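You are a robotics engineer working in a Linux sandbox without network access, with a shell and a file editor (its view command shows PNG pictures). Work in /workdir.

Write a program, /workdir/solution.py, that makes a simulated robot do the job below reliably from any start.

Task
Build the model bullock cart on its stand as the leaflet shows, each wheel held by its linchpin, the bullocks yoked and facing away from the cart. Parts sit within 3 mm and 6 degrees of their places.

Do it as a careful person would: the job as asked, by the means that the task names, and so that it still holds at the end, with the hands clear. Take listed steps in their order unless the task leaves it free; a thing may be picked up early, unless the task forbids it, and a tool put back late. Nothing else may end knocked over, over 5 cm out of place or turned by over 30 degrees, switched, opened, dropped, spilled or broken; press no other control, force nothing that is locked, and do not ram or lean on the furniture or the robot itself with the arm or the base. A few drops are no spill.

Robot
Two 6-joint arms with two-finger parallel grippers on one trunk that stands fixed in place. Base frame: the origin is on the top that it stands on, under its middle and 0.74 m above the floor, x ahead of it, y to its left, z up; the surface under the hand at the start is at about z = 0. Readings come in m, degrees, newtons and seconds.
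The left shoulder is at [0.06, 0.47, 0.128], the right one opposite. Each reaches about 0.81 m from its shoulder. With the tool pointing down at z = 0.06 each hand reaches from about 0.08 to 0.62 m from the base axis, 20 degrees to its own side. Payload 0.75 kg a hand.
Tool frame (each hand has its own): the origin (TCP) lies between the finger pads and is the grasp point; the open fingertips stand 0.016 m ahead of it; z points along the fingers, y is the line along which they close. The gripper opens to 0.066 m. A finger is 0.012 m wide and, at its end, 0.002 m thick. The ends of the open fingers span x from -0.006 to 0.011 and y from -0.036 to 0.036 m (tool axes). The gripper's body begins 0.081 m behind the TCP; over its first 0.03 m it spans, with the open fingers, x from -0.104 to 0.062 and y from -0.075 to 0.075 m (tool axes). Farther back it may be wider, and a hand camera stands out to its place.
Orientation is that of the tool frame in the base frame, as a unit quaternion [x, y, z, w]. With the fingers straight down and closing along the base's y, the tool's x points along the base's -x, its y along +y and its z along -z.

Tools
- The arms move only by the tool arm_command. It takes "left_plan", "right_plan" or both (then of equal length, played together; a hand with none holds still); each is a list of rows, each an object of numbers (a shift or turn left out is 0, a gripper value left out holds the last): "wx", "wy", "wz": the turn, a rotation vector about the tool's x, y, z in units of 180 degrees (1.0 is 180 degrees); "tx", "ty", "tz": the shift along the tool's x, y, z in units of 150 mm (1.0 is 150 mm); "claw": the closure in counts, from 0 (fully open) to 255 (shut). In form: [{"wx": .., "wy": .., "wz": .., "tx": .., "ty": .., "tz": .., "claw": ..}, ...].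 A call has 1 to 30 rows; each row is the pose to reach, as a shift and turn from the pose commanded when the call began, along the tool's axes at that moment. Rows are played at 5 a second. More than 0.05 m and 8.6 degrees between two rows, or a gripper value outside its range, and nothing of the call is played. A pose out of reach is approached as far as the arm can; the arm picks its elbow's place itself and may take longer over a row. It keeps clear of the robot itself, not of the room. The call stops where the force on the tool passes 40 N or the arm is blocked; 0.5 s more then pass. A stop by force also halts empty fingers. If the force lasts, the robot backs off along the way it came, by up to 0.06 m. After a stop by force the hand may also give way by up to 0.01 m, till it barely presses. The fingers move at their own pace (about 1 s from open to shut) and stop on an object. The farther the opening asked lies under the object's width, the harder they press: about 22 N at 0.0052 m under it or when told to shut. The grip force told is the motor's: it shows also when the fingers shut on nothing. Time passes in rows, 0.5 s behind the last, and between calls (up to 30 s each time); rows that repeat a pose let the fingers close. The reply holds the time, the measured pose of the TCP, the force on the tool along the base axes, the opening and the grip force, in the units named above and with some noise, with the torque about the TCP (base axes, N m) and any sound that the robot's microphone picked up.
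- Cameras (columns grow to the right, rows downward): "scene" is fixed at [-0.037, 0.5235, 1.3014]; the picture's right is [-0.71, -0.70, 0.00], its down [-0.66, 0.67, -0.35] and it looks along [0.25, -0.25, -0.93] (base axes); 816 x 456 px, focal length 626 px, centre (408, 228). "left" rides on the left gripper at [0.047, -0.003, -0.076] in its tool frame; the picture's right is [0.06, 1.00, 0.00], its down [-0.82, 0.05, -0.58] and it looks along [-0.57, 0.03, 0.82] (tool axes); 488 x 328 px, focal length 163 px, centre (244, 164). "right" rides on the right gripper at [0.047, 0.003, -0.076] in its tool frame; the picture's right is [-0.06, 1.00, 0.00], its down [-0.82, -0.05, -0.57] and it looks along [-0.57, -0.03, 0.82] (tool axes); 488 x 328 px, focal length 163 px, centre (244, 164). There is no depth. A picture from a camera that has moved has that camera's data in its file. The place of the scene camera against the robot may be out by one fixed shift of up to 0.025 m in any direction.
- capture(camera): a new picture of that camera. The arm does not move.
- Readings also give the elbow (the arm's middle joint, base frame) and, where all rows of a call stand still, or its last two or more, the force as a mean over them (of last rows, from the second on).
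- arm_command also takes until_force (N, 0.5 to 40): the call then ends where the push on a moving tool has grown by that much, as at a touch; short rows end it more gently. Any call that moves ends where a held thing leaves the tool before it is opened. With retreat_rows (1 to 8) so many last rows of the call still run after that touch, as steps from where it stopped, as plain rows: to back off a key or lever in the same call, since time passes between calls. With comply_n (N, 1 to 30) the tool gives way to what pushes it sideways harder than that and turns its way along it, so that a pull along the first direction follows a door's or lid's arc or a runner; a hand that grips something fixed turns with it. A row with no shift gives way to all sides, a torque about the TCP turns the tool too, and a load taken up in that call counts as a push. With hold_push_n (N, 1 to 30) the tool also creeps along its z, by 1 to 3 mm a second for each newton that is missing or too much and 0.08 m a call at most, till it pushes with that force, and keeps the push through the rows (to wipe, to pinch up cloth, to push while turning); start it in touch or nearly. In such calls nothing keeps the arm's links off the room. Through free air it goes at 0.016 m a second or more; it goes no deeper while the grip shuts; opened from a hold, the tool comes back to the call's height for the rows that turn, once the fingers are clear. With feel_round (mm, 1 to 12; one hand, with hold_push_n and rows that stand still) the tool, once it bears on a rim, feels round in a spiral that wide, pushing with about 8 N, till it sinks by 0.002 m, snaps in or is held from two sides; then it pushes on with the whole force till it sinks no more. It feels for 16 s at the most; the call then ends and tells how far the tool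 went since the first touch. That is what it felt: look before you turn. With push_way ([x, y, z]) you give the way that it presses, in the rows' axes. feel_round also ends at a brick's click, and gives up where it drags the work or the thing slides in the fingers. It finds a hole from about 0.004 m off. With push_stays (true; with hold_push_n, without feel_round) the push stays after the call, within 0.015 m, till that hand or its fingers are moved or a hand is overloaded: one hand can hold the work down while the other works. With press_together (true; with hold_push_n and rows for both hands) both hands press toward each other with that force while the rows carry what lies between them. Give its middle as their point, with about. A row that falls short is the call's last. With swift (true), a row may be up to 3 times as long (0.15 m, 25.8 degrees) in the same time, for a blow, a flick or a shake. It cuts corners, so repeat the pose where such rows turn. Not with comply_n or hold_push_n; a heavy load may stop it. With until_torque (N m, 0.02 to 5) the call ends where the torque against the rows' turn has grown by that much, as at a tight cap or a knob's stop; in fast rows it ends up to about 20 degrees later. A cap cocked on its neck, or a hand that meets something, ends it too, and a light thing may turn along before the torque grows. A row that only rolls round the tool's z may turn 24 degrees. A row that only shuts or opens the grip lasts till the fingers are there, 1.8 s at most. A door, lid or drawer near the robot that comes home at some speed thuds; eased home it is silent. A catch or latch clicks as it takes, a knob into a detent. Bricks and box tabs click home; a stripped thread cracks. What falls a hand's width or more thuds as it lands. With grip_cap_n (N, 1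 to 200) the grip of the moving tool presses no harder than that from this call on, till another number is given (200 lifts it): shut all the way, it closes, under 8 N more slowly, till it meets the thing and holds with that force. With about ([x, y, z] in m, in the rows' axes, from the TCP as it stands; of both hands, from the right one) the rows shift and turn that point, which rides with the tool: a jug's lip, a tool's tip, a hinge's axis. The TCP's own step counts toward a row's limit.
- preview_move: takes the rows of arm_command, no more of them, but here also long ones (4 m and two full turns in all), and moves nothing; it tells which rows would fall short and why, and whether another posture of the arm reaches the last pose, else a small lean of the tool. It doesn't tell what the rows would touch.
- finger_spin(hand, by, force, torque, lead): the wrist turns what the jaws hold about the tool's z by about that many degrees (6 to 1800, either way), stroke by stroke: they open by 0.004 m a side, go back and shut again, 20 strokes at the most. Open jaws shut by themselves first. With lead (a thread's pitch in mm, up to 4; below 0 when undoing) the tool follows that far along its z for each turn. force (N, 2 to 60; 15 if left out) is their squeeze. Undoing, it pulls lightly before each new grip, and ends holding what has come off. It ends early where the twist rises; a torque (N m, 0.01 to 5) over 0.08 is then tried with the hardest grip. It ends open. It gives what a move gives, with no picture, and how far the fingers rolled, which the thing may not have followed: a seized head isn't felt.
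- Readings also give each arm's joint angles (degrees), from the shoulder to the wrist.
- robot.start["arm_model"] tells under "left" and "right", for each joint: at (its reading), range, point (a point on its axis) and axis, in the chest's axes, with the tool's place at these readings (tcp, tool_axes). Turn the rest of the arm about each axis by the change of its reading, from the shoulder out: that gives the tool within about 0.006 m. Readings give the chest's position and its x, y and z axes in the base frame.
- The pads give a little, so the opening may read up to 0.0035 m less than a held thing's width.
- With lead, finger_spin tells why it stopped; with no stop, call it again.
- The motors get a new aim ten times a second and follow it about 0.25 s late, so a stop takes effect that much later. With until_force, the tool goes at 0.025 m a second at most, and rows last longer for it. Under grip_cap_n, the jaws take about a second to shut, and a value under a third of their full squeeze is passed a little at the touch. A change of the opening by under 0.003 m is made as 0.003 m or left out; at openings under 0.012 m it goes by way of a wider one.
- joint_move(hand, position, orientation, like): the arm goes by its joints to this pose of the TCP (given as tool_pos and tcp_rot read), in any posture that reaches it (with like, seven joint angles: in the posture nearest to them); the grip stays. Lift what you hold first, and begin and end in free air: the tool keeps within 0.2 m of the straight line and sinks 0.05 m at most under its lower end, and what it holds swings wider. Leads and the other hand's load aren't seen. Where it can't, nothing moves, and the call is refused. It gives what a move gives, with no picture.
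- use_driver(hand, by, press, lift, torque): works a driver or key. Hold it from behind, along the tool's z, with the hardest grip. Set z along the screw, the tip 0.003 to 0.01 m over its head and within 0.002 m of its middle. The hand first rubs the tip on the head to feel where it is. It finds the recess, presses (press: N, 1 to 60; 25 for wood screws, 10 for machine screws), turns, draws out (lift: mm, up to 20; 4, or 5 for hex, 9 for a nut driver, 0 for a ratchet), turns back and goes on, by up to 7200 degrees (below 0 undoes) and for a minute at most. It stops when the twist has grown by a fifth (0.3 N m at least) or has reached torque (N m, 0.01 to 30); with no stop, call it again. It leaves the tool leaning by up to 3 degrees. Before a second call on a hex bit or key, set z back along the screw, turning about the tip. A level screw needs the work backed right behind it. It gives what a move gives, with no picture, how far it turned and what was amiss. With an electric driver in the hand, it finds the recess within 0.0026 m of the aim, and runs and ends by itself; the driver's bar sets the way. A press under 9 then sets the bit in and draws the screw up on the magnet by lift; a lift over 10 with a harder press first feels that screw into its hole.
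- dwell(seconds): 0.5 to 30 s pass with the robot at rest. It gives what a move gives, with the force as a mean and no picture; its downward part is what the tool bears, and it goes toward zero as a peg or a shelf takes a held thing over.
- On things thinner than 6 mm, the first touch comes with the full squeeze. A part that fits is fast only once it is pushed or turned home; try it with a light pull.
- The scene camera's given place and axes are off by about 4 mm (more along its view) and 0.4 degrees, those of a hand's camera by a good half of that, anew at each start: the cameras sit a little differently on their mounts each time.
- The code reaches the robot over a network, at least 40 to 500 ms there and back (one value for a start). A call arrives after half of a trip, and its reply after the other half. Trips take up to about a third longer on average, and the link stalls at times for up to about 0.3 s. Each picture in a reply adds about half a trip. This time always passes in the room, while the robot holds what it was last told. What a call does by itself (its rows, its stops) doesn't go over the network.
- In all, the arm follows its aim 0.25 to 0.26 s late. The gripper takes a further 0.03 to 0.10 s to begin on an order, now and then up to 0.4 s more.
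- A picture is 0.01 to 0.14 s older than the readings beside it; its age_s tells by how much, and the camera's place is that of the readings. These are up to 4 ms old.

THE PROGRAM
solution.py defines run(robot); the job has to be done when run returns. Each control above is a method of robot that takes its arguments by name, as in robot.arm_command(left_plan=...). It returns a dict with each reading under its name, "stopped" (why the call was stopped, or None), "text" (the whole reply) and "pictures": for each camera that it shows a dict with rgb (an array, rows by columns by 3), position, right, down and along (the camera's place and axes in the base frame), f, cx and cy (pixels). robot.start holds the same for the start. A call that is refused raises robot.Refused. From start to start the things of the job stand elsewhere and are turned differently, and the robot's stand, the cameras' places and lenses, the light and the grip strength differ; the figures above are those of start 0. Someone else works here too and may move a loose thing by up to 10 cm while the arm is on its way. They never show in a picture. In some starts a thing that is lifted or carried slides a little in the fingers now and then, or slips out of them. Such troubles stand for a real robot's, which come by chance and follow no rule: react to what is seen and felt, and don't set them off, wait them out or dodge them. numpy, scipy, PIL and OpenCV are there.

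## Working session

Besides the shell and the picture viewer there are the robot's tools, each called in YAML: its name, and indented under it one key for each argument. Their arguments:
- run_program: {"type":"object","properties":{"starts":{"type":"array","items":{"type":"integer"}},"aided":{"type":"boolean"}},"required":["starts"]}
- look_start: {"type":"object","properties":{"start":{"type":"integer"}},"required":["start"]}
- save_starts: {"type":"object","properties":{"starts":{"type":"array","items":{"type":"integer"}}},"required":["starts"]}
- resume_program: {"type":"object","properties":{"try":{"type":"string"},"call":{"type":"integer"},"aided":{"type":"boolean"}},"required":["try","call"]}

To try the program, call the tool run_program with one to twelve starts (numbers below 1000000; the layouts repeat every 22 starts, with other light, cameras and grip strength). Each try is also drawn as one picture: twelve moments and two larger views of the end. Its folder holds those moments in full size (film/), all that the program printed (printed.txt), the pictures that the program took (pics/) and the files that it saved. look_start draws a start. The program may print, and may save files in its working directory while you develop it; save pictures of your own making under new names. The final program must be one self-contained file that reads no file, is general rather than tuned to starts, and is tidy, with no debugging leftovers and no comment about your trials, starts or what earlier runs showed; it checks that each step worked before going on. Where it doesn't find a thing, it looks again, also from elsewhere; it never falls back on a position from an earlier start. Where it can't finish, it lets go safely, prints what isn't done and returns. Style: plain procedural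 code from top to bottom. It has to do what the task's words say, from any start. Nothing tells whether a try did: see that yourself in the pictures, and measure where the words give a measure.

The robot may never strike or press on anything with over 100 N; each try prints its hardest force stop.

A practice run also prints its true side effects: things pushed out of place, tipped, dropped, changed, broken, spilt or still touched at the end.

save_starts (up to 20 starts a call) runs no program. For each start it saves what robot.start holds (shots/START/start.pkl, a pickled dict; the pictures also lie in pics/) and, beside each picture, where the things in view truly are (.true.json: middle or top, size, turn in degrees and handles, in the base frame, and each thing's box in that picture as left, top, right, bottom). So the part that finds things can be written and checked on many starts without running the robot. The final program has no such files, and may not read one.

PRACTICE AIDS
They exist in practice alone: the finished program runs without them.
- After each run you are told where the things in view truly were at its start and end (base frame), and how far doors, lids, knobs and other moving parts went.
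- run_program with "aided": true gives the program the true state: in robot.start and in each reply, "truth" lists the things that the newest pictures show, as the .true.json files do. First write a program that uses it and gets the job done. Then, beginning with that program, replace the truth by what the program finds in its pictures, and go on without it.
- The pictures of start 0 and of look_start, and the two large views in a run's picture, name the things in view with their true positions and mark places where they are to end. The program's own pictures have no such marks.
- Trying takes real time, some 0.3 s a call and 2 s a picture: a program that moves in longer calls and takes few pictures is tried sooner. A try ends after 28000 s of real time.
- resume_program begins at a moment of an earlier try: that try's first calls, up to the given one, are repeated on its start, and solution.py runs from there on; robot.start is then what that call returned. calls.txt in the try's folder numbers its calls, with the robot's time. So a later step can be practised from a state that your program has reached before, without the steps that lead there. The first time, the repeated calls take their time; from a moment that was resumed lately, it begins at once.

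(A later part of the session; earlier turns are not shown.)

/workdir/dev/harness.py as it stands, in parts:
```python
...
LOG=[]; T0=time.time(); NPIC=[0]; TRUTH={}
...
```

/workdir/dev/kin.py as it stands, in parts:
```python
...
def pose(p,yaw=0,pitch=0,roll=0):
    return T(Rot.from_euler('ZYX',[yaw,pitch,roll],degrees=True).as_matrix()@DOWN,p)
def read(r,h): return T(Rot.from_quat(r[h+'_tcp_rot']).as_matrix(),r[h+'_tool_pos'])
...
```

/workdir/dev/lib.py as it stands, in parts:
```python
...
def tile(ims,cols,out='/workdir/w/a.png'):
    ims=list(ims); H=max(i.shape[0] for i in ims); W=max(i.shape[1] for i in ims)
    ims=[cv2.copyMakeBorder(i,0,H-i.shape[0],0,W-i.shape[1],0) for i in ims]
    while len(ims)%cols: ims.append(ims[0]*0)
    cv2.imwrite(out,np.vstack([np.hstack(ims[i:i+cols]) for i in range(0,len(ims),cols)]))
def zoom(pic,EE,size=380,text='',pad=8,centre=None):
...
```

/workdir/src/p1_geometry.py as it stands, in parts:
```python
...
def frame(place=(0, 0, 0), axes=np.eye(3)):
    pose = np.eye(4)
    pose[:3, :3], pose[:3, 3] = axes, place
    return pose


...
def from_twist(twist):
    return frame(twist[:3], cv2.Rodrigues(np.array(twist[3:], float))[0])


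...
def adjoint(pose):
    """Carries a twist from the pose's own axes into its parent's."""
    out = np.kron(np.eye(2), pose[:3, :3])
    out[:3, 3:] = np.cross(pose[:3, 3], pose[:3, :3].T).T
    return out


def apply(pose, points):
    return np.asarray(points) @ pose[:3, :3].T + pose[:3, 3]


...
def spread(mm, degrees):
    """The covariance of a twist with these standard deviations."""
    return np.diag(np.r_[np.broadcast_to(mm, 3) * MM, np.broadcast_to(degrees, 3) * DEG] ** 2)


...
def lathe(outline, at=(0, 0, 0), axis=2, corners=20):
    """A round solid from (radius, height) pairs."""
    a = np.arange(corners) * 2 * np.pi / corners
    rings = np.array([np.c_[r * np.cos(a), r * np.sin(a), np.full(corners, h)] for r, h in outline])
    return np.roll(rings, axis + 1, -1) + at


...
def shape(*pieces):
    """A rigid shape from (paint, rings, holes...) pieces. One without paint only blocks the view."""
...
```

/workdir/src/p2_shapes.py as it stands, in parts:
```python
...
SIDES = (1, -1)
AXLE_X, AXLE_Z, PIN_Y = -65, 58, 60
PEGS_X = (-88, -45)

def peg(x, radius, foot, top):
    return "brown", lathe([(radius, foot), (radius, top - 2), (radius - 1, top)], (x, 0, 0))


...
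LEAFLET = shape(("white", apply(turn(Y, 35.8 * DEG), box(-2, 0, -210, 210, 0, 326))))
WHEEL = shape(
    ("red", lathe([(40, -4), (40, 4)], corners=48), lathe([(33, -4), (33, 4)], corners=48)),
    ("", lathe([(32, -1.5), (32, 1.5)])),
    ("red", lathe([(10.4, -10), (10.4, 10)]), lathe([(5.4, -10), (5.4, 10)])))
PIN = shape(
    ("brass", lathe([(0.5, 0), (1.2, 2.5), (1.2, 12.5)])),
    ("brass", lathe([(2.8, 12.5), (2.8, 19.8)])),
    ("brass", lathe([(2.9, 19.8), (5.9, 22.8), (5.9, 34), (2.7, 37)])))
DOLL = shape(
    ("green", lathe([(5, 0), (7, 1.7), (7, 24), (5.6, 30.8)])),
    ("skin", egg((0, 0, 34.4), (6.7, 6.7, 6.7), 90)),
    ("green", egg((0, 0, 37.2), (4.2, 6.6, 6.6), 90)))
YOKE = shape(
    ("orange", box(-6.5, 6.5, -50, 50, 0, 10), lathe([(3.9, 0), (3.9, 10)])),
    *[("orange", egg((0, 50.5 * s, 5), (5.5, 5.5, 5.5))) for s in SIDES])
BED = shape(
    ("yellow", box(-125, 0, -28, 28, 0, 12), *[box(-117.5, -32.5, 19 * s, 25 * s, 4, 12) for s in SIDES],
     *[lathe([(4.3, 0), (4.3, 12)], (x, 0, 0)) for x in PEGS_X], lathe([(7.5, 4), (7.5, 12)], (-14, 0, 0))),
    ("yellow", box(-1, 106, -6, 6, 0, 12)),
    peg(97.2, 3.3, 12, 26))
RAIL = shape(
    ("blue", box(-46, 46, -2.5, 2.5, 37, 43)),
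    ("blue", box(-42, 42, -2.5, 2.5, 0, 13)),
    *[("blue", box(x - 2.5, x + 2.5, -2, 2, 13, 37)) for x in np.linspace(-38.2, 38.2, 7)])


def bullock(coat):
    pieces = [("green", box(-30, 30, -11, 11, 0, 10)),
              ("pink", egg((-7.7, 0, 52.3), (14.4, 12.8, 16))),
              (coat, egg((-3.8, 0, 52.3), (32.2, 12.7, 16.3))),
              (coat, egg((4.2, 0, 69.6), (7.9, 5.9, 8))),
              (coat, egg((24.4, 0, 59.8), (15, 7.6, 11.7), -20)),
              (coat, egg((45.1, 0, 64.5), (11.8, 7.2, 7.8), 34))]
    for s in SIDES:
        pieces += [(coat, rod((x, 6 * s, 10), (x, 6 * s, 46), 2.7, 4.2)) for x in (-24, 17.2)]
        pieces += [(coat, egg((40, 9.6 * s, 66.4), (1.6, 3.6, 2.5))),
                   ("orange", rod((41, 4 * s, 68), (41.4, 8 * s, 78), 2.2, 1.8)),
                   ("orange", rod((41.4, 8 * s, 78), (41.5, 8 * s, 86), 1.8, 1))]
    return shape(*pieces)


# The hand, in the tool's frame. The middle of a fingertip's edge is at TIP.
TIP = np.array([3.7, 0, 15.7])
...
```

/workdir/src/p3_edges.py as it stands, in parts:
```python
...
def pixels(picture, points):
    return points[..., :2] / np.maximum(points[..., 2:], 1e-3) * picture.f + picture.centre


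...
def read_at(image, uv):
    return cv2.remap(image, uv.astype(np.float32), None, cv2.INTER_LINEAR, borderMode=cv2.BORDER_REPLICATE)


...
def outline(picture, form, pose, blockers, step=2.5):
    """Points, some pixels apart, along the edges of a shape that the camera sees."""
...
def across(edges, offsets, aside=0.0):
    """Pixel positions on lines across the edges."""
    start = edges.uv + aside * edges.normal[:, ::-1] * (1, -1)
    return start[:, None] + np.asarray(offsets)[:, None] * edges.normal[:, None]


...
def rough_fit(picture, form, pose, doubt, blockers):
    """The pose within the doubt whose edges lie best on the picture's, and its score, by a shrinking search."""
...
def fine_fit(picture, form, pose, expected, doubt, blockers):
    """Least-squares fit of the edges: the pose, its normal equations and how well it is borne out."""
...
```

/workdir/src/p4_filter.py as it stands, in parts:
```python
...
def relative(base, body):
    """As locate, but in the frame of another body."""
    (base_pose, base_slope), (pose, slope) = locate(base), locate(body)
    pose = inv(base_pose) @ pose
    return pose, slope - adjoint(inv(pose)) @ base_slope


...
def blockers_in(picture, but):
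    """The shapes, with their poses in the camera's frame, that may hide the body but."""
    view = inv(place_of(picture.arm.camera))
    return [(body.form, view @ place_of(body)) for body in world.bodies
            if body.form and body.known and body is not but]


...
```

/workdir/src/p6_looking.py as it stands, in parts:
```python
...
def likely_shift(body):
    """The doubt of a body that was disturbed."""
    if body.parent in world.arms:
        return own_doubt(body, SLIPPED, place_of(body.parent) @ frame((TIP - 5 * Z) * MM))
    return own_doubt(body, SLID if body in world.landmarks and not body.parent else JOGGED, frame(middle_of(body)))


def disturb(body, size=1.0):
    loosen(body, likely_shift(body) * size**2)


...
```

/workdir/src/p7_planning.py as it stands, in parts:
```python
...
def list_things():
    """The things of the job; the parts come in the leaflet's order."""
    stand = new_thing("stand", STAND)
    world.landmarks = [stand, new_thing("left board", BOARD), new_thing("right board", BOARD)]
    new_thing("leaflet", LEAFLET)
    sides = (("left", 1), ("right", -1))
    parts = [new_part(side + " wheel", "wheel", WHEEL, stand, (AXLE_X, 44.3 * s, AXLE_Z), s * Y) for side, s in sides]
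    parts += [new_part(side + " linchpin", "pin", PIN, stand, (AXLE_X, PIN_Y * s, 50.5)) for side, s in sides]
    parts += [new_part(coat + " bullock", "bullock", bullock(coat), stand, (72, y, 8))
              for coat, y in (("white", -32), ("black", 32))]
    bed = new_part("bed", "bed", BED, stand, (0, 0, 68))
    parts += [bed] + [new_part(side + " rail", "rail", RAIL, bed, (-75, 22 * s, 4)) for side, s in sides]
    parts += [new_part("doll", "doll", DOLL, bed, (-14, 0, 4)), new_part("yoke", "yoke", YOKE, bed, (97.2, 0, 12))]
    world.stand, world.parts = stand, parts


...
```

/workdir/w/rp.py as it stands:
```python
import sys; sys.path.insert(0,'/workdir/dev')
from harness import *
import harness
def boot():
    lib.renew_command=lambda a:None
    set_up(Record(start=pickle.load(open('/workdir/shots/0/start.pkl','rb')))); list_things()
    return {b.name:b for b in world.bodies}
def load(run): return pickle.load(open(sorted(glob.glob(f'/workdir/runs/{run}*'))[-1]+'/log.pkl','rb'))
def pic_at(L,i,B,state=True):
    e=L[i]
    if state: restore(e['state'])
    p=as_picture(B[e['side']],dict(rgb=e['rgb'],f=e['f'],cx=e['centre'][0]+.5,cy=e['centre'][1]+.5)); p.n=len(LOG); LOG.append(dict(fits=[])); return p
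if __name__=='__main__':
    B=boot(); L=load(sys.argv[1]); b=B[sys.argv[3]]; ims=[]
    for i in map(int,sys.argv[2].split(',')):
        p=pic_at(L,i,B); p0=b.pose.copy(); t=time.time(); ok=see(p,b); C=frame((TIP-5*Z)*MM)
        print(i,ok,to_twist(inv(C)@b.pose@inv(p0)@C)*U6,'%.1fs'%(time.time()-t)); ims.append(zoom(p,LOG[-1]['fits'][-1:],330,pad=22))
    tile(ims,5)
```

View /workdir/w/a.png

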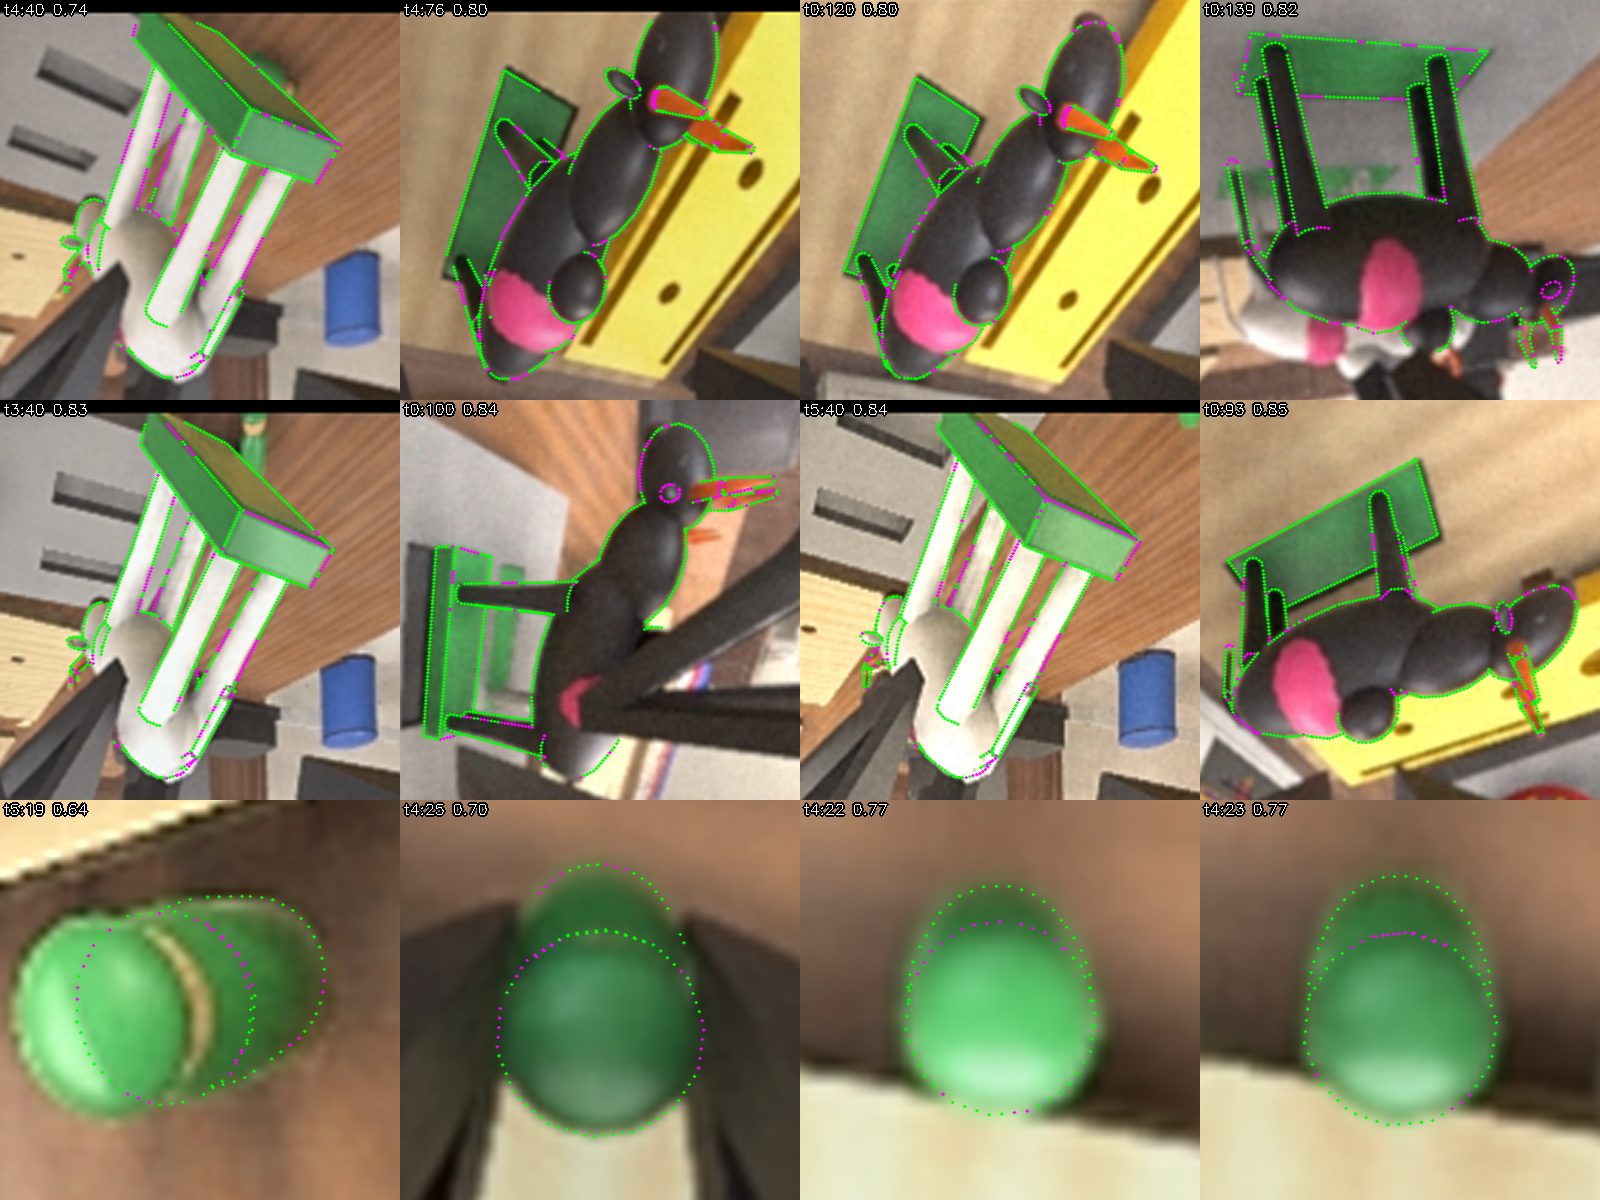

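```bash
cd /workdir; python3 - <<'E'
s=open('src/p2_shapes.py').read()
a=s.index('WHEEL = shape('); b=s.index('# The hand, in the tool')
s=s[:a]+'''WHEEL = shape(
    ("tyre", lathe([(40, -4), (40, 4)], corners=48), lathe([(33, -4), (33, 4)], corners=48)),
    ("", lathe([(32, -1.5), (32, 1.5)])),
    ("red", lathe([(10.4, -10), (10.4, 10)]), lathe([(5.3, -10), (5.3, 10)])))
PIN = shape(
    ("brass", lathe([(0.5, 0), (1.15, 2.2), (1.15, 12.7)])),
    ("brass", lathe([(2.75, 12.7), (2.75, 19.9)])),
    ("brass", lathe([(2.9, 19.9), (6, 23), (6, 34.1), (3.1, 37.1)])))
DOLL = shape(
    ("green", lathe([(5.8, 0), (7, 1.4), (7, 22.5), (6.5, 25), (3.8, 28.3)])),
    ("skin", egg((0, 0, 32.6), (5.7, 5.9, 5.9), 90)),
    ("green", egg((0, 0, 37.5), (3.6, 6.7, 6.7), 90)))
YOKE = shape(
    ("orange", box(-6.5, 6.5, -50, 50, 0, 10), lathe([(4, 0), (4, 10)])),
    *[("orange", egg((0, 51 * s, 5), (5.5, 5.3, 5.2))) for s in SIDES])
BED = shape(
    ("yellow", box(-125, 0, -28, 28, 0, 12), *[box(-117.8, -32.3, 18.9 * s, 25.1 * s, 4, 12) for s in SIDES],
     *[lathe([(4.7, 0), (4.7, 12)], (x, 0, 0)) for x in PEGS_X], lathe([(7.7, 4), (7.7, 12)], (-14, 0, 0))),
    ("yellow", box(-1, 106.3, -5.9, 5.9, 0.2, 11.9)),
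    peg(YOKE_X, 3.5, 12, 26.1))
RAIL = shape(
    ("blue", box(-46.1, 46.1, -2.35, 2.35, 36, 42.7)),
    ("blue", box(-42, 42, -2.35, 2.35, 0.2, 12.1)),
    *[("blue", box(x - 2.9, x + 2.9, -1.8, 1.8, 12.1, 36)) for x in np.linspace(-38.4, 38.4, 7)])


def bullock(coat):
    pieces = [("green", box(-29.8, 29.8, -11, 11, 0.2, 7.4)),
              ("pink", egg((-8.2, 0, 55.2), (13.1, 13.2, 14.3))),
              (coat, egg((-3.9, 0, 51.9), (32.2, 12.6, 16.3))),
              (coat, egg((4.1, 0, 69), (8, 6.1, 8.1))),
              (coat, egg((26, 0, 60.1), (14.9, 7.6, 11.2))),
              (coat, egg((45.1, 0, 64.1), (11.9, 7.2, 7.9), 35)),
              (coat, rod((-33, 0, 55.7), (-38.7, 0, 44.9), 1.1, 1.1)),
              (coat, rod((-38.7, 0, 44.9), (-37.8, 0, 27.4), 1.1, 1.1))]
    for s in SIDES:
        pieces += [(coat, rod((x, 5.9 * s, 7.4), (x, 6.5 * s, 46), 2.8, 4.4)) for x in (-23.9, 17.4)]
        pieces += [(coat, egg((40.1, 9.6 * s, 66), (1.5, 3.9, 2))),
                   ("orange", rod((41.2, 3 * s, 68.2), (41.1, 8 * s, 76.8), 2.1, 1.6)),
                   ("orange", rod((41.1, 8 * s, 76.8), (42.1, 6 * s, 86), 1.6, 0.6))]
    return shape(*pieces)


'''+s[b:]
s=s.replace("PEGS_X = (-88, -45)","PEGS_X, YOKE_X = (-88, -45), 97.6")
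open('src/p2_shapes.py','w').write(s)
s=open('src/p7_planning.py').read(); s=s.replace("(97.2, 0, 12)","(YOKE_X, 0, 12)"); open('src/p7_planning.py','w').write(s)
E
cat > w/col.py <<'E'
import sys; sys.path.insert(0,'/workdir/w')
from rp import *
B=boot(); D={}
for r in sys.argv[1].split(','):
    L=load(r); last={}
    for i,e in enumerate(L):
        if i>60 and i%3: continue
        p=None
        for f in e['fits']:
            if not f.ok or f.good.mean()<.7: continue
            p=p or pic_at(L,i,B); b=B[f.name]; E=outline(p,b.form,f.pose,blockers_in(p,b),3)
            if len(E.uv)<10: continue
            ins=read_at(p.rgb,across(E,(-2.,))) [:,0]; out=read_at(p.rgb,across(E,(2.5,)))[:,0]
            for pt in set(E.paint):
                m=(E.paint==pt)&E.rim; k=pt if pt not in('black','orange') else pt+' '+f.name.split()[-1][:4]
                D.setdefault(k,[]).append(ins[m][::max(1,m.sum()//40)])
            if 'board' in f.name: D.setdefault('table',[]).append(out[E.rim][::max(1,E.rim.sum()//40)])
pickle.dump(D,open('/workdir/w/col.pkl','wb'))
ims=[]
for k in sorted(D):
    C=np.vstack(D[k]).astype(np.float32); h,s,v=cv2.cvtColor(C[None]/255,cv2.COLOR_RGB2HSV)[0].T; h=(h+80)%360-80
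    warm=k not in('green','blue'); lo,hi=(-50,90) if warm else (80,260)
    im=np.full((400,266,3),90,np.uint8)
    for t in range(lo+(-lo)%10,hi,10): x=int((t-lo)/(hi-lo)*266); cv2.line(im,(x,0),(x,400),(70,70,70) if t%50 else (30,30,30),1)
    for y in range(0,400,40): cv2.line(im,(0,y),(266,y),(70,70,70) if y%200 else (0,0,0),1)
    for c,a,b_,d in zip(C,h,s,v):
        x=int(np.clip((a-lo)/(hi-lo)*266,0,265)); im[int(199-b_*199),x]=c[::-1]*.6+100; im[int(399-d*199),x]=c[::-1]*.6+100
    cv2.putText(im,k,(3,14),0,.5,(255,255,255),1); ims.append(im)
tile(ims,6)
E
python3 w/col.py 017_start0,018_start1,018_start2,019_start3,019_start4,019_start5,019_start6,019_start7,019_start10,019_start12,019_start15
```

```text
(no output)
```

View /workdir/w/a.png

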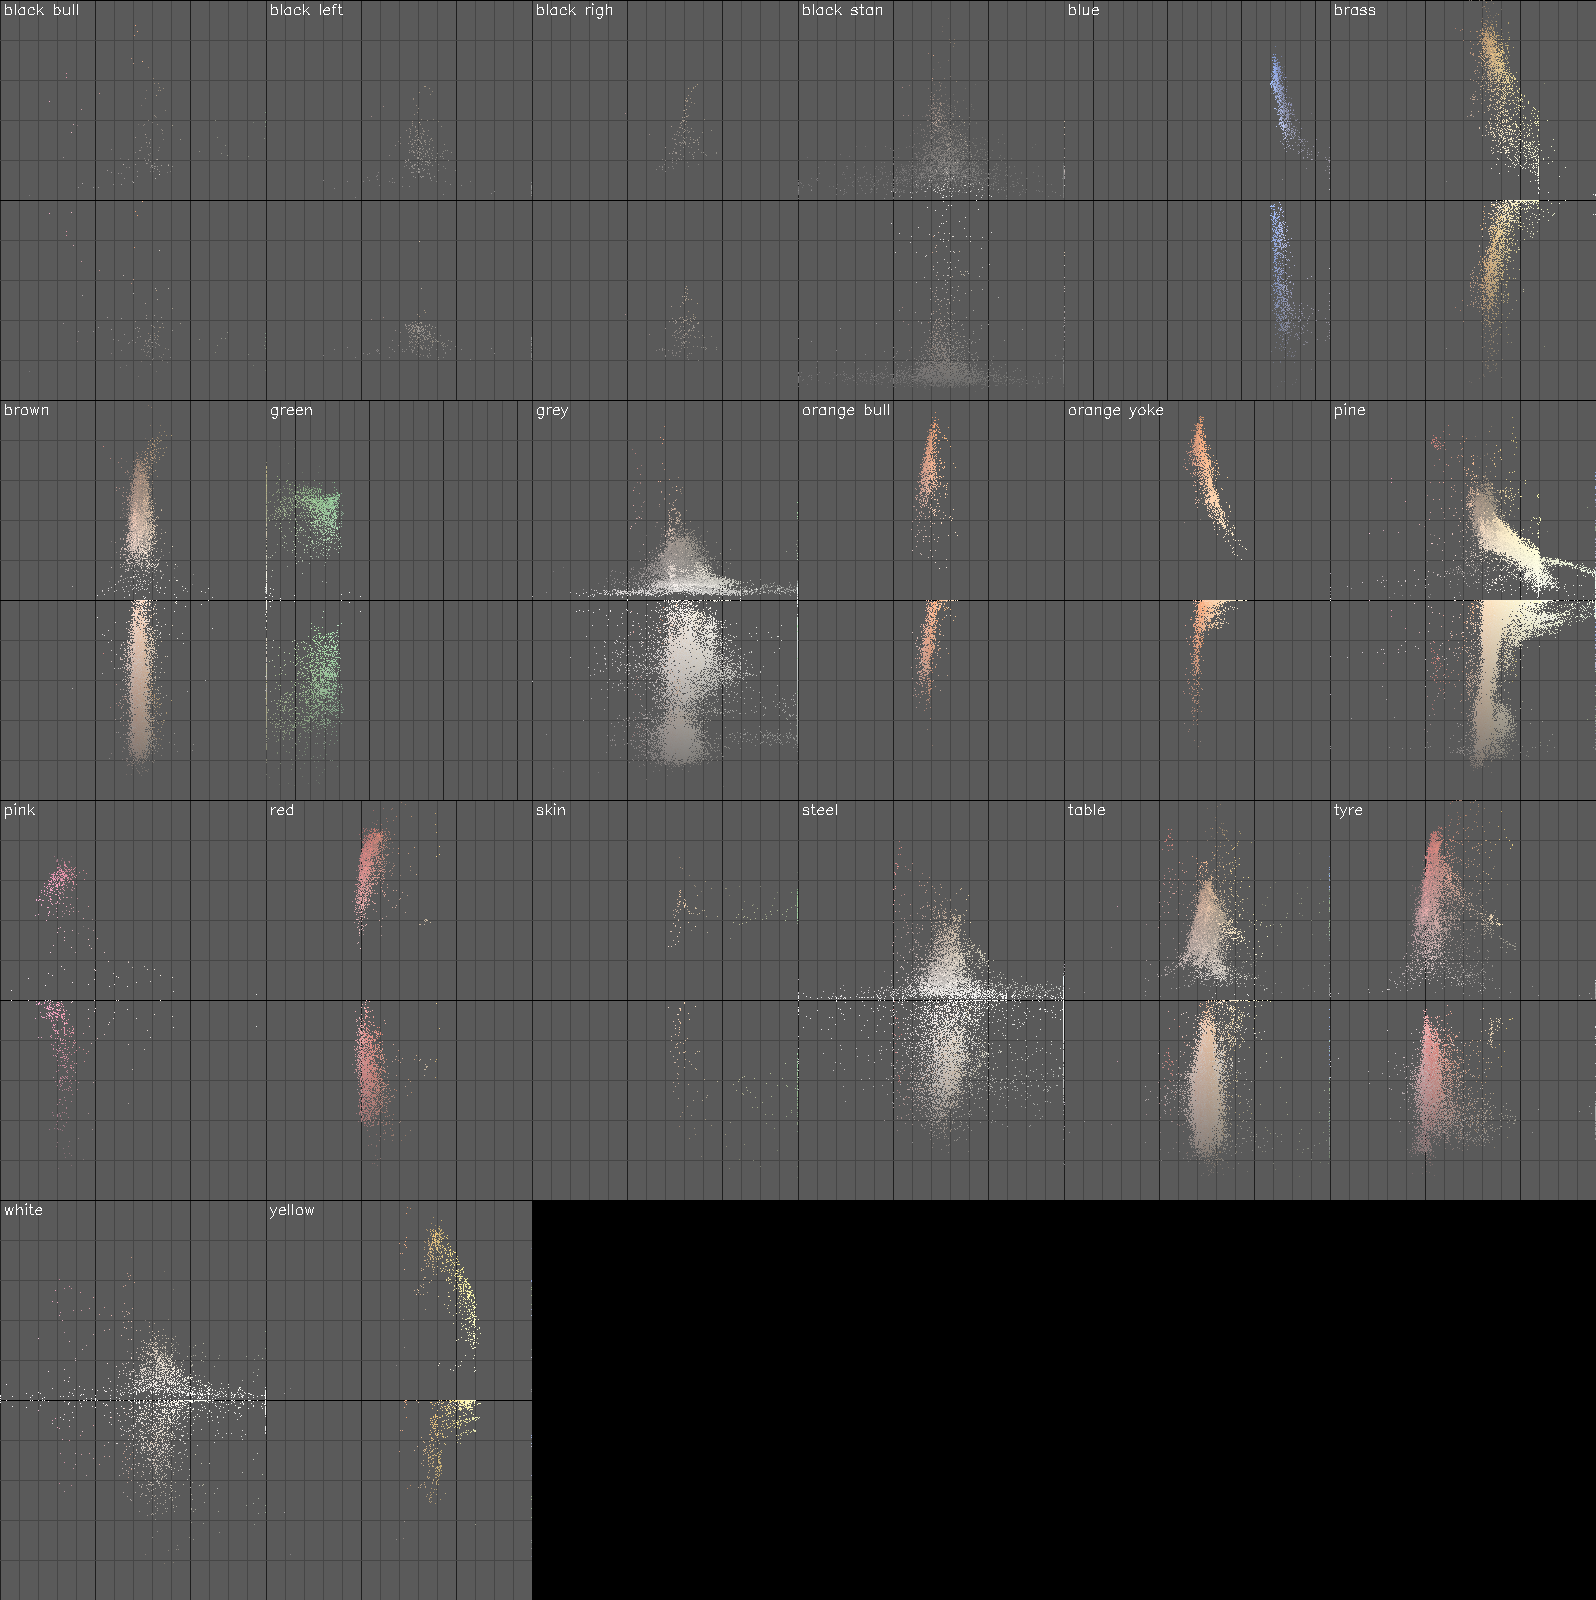

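```bash
cd /workdir; cp -r src w/src_old; cat > w/mkbench.py <<'E'
# collects a compact set of (picture,state,body,pose) cases with trustworthy fits
import sys; sys.path.insert(0,'/workdir/w')
from rp import *
B=boot(); C=[]; rng=np.random.default_rng(0)
for r in sys.argv[1].split(','):
    L=load(r); last={}
    for i,e in enumerate(L):
        for f in e['fits']:
            b=B[f.name]
            if not f.ok or 'board' in f.name or b.side or (b is world.stand and rng.random()<.8): continue
            key=(f.name,e['side'])
            if key in last and abs(last[key]-f.pose).max()<.02: continue
            last[key]=f.pose; p=pic_at(L,i,B); bl=blockers_in(p,b); c=adjoint(frame(b.form.middle)); D=c@spread(1.5,1.5)@c.T
            F=[g for g in[fine_fit(p,b.form,q,f.pose,D,bl) for q in(f.pose,rough_fit(p,b.form,f.pose,D,bl)[0])] if g]
            if not F: continue
            g=max(F,key=lambda g:g.support)
            if g.support>.78 and g.count>40: C.append(dict(tag=f'{r}:{i}',e={k:e[k] for k in('side','rgb','f','centre','state')},name=f.name,pose=g.pose))
import collections; print(collections.Counter(c['name'].split()[-1] for c in C)); pickle.dump(C,open('/workdir/w/bench.pkl','wb'))
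E
python3 w/mkbench.py 017_start0,018_start0,018_start1,019_start3,019_start4,019_start5,019_start6,019_start7,019_start10,019_start12
cat > w/bench.py <<'E'
import sys; sys.path.insert(0,'/workdir/w')
from rp import *
harness.note=lambda *a:None
B=boot(); C=pickle.load(open('/workdir/w/bench.pkl','rb'))[int(sys.argv[2])::2]; rng=np.random.default_rng(1); R={}; size=float(sys.argv[1]); ims=[]
for c in C:
    b=B[c['name']]; p=pic_at([c['e']],0,B); cam=p.arm.camera
    E=outline(p,b.form,c['pose'],blockers_in(p,b),3); P=apply(inv(c['pose']),E.points)
    b.pose=b.pose@inv(relative(cam,b)[0])@c['pose']@from_twist(rng.multivariate_normal(np.zeros(6),likely_shift(b)*size**2+spread(.2,.1)))
    disturb(b,min(size,1)*.8+.1); t=time.time(); ok=see(p,b); t=time.time()-t
    err=np.percentile(abs(((pixels(p,apply(relative(cam,b)[0],P))-E.uv)*E.normal).sum(1)),90); F=LOG[-1]['fits']
    R.setdefault(c['name'].split()[-1],[]).append((ok and err<1,bool(ok) and err>1.5,not ok,t,F[-1].good.mean() if F else 0))
    if ok and err>1.5 and len(ims)<15: ims.append(zoom(p,F[-1:],300,c['tag'][2:]+' '+F[-1].text[-22:],pad=14))
print(size,' | '.join(f'{k} {len(v)}: ok{np.sum(v,0)[0]:.0f} bad{np.sum(v,0)[1]:.0f} lost{np.sum(v,0)[2]:.0f} {np.mean(v,0)[3]:.1f}s' for k,v in sorted(R.items())), 'TOTAL',np.sum(sum(R.values(),[]),0)[:4])
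if ims: tile(ims,5,f'/workdir/w/a{sys.argv[2]}.png')
E
export OMP_NUM_THREADS=1 OPENBLAS_NUM_THREADS=1; python3 w/bench.py 1 0 & python3 w/bench.py 3 1; wait
```

```text
Counter({'stand': 94, 'rail': 89, 'bullock': 74, 'wheel': 71, 'bed': 62, 'linchpin': 33, 'doll': 33, 'yoke': 27})
1.0 bed 31: ok26 bad5 lost0 0.5s | bullock 35: ok34 bad1 lost0 0.2s | doll 14: ok11 bad3 lost0 0.0s | linchpin 18: ok16 bad2 lost0 0.0s | rail 40: ok34 bad3 lost0 0.3s | stand 55: ok52 bad3 lost0 0.1s | wheel 34: ok29 bad2 lost0 0.1s | yoke 15: ok14 bad1 lost0 0.1s TOTAL [216.    20.     0.    45.01]
3.0 bed 31: ok18 bad10 lost2 1.7s | bullock 39: ok25 bad3 lost6 1.3s | doll 19: ok7 bad9 lost1 0.1s | linchpin 15: ok6 bad8 lost0 0.1s | rail 49: ok27 bad20 lost0 1.2s | stand 39: ok37 bad1 lost1 0.2s | wheel 37: ok17 bad20 lost0 0.4s | yoke 12: ok8 bad4 lost0 0.4s TOTAL [145.    75.    10.   188.62]
```

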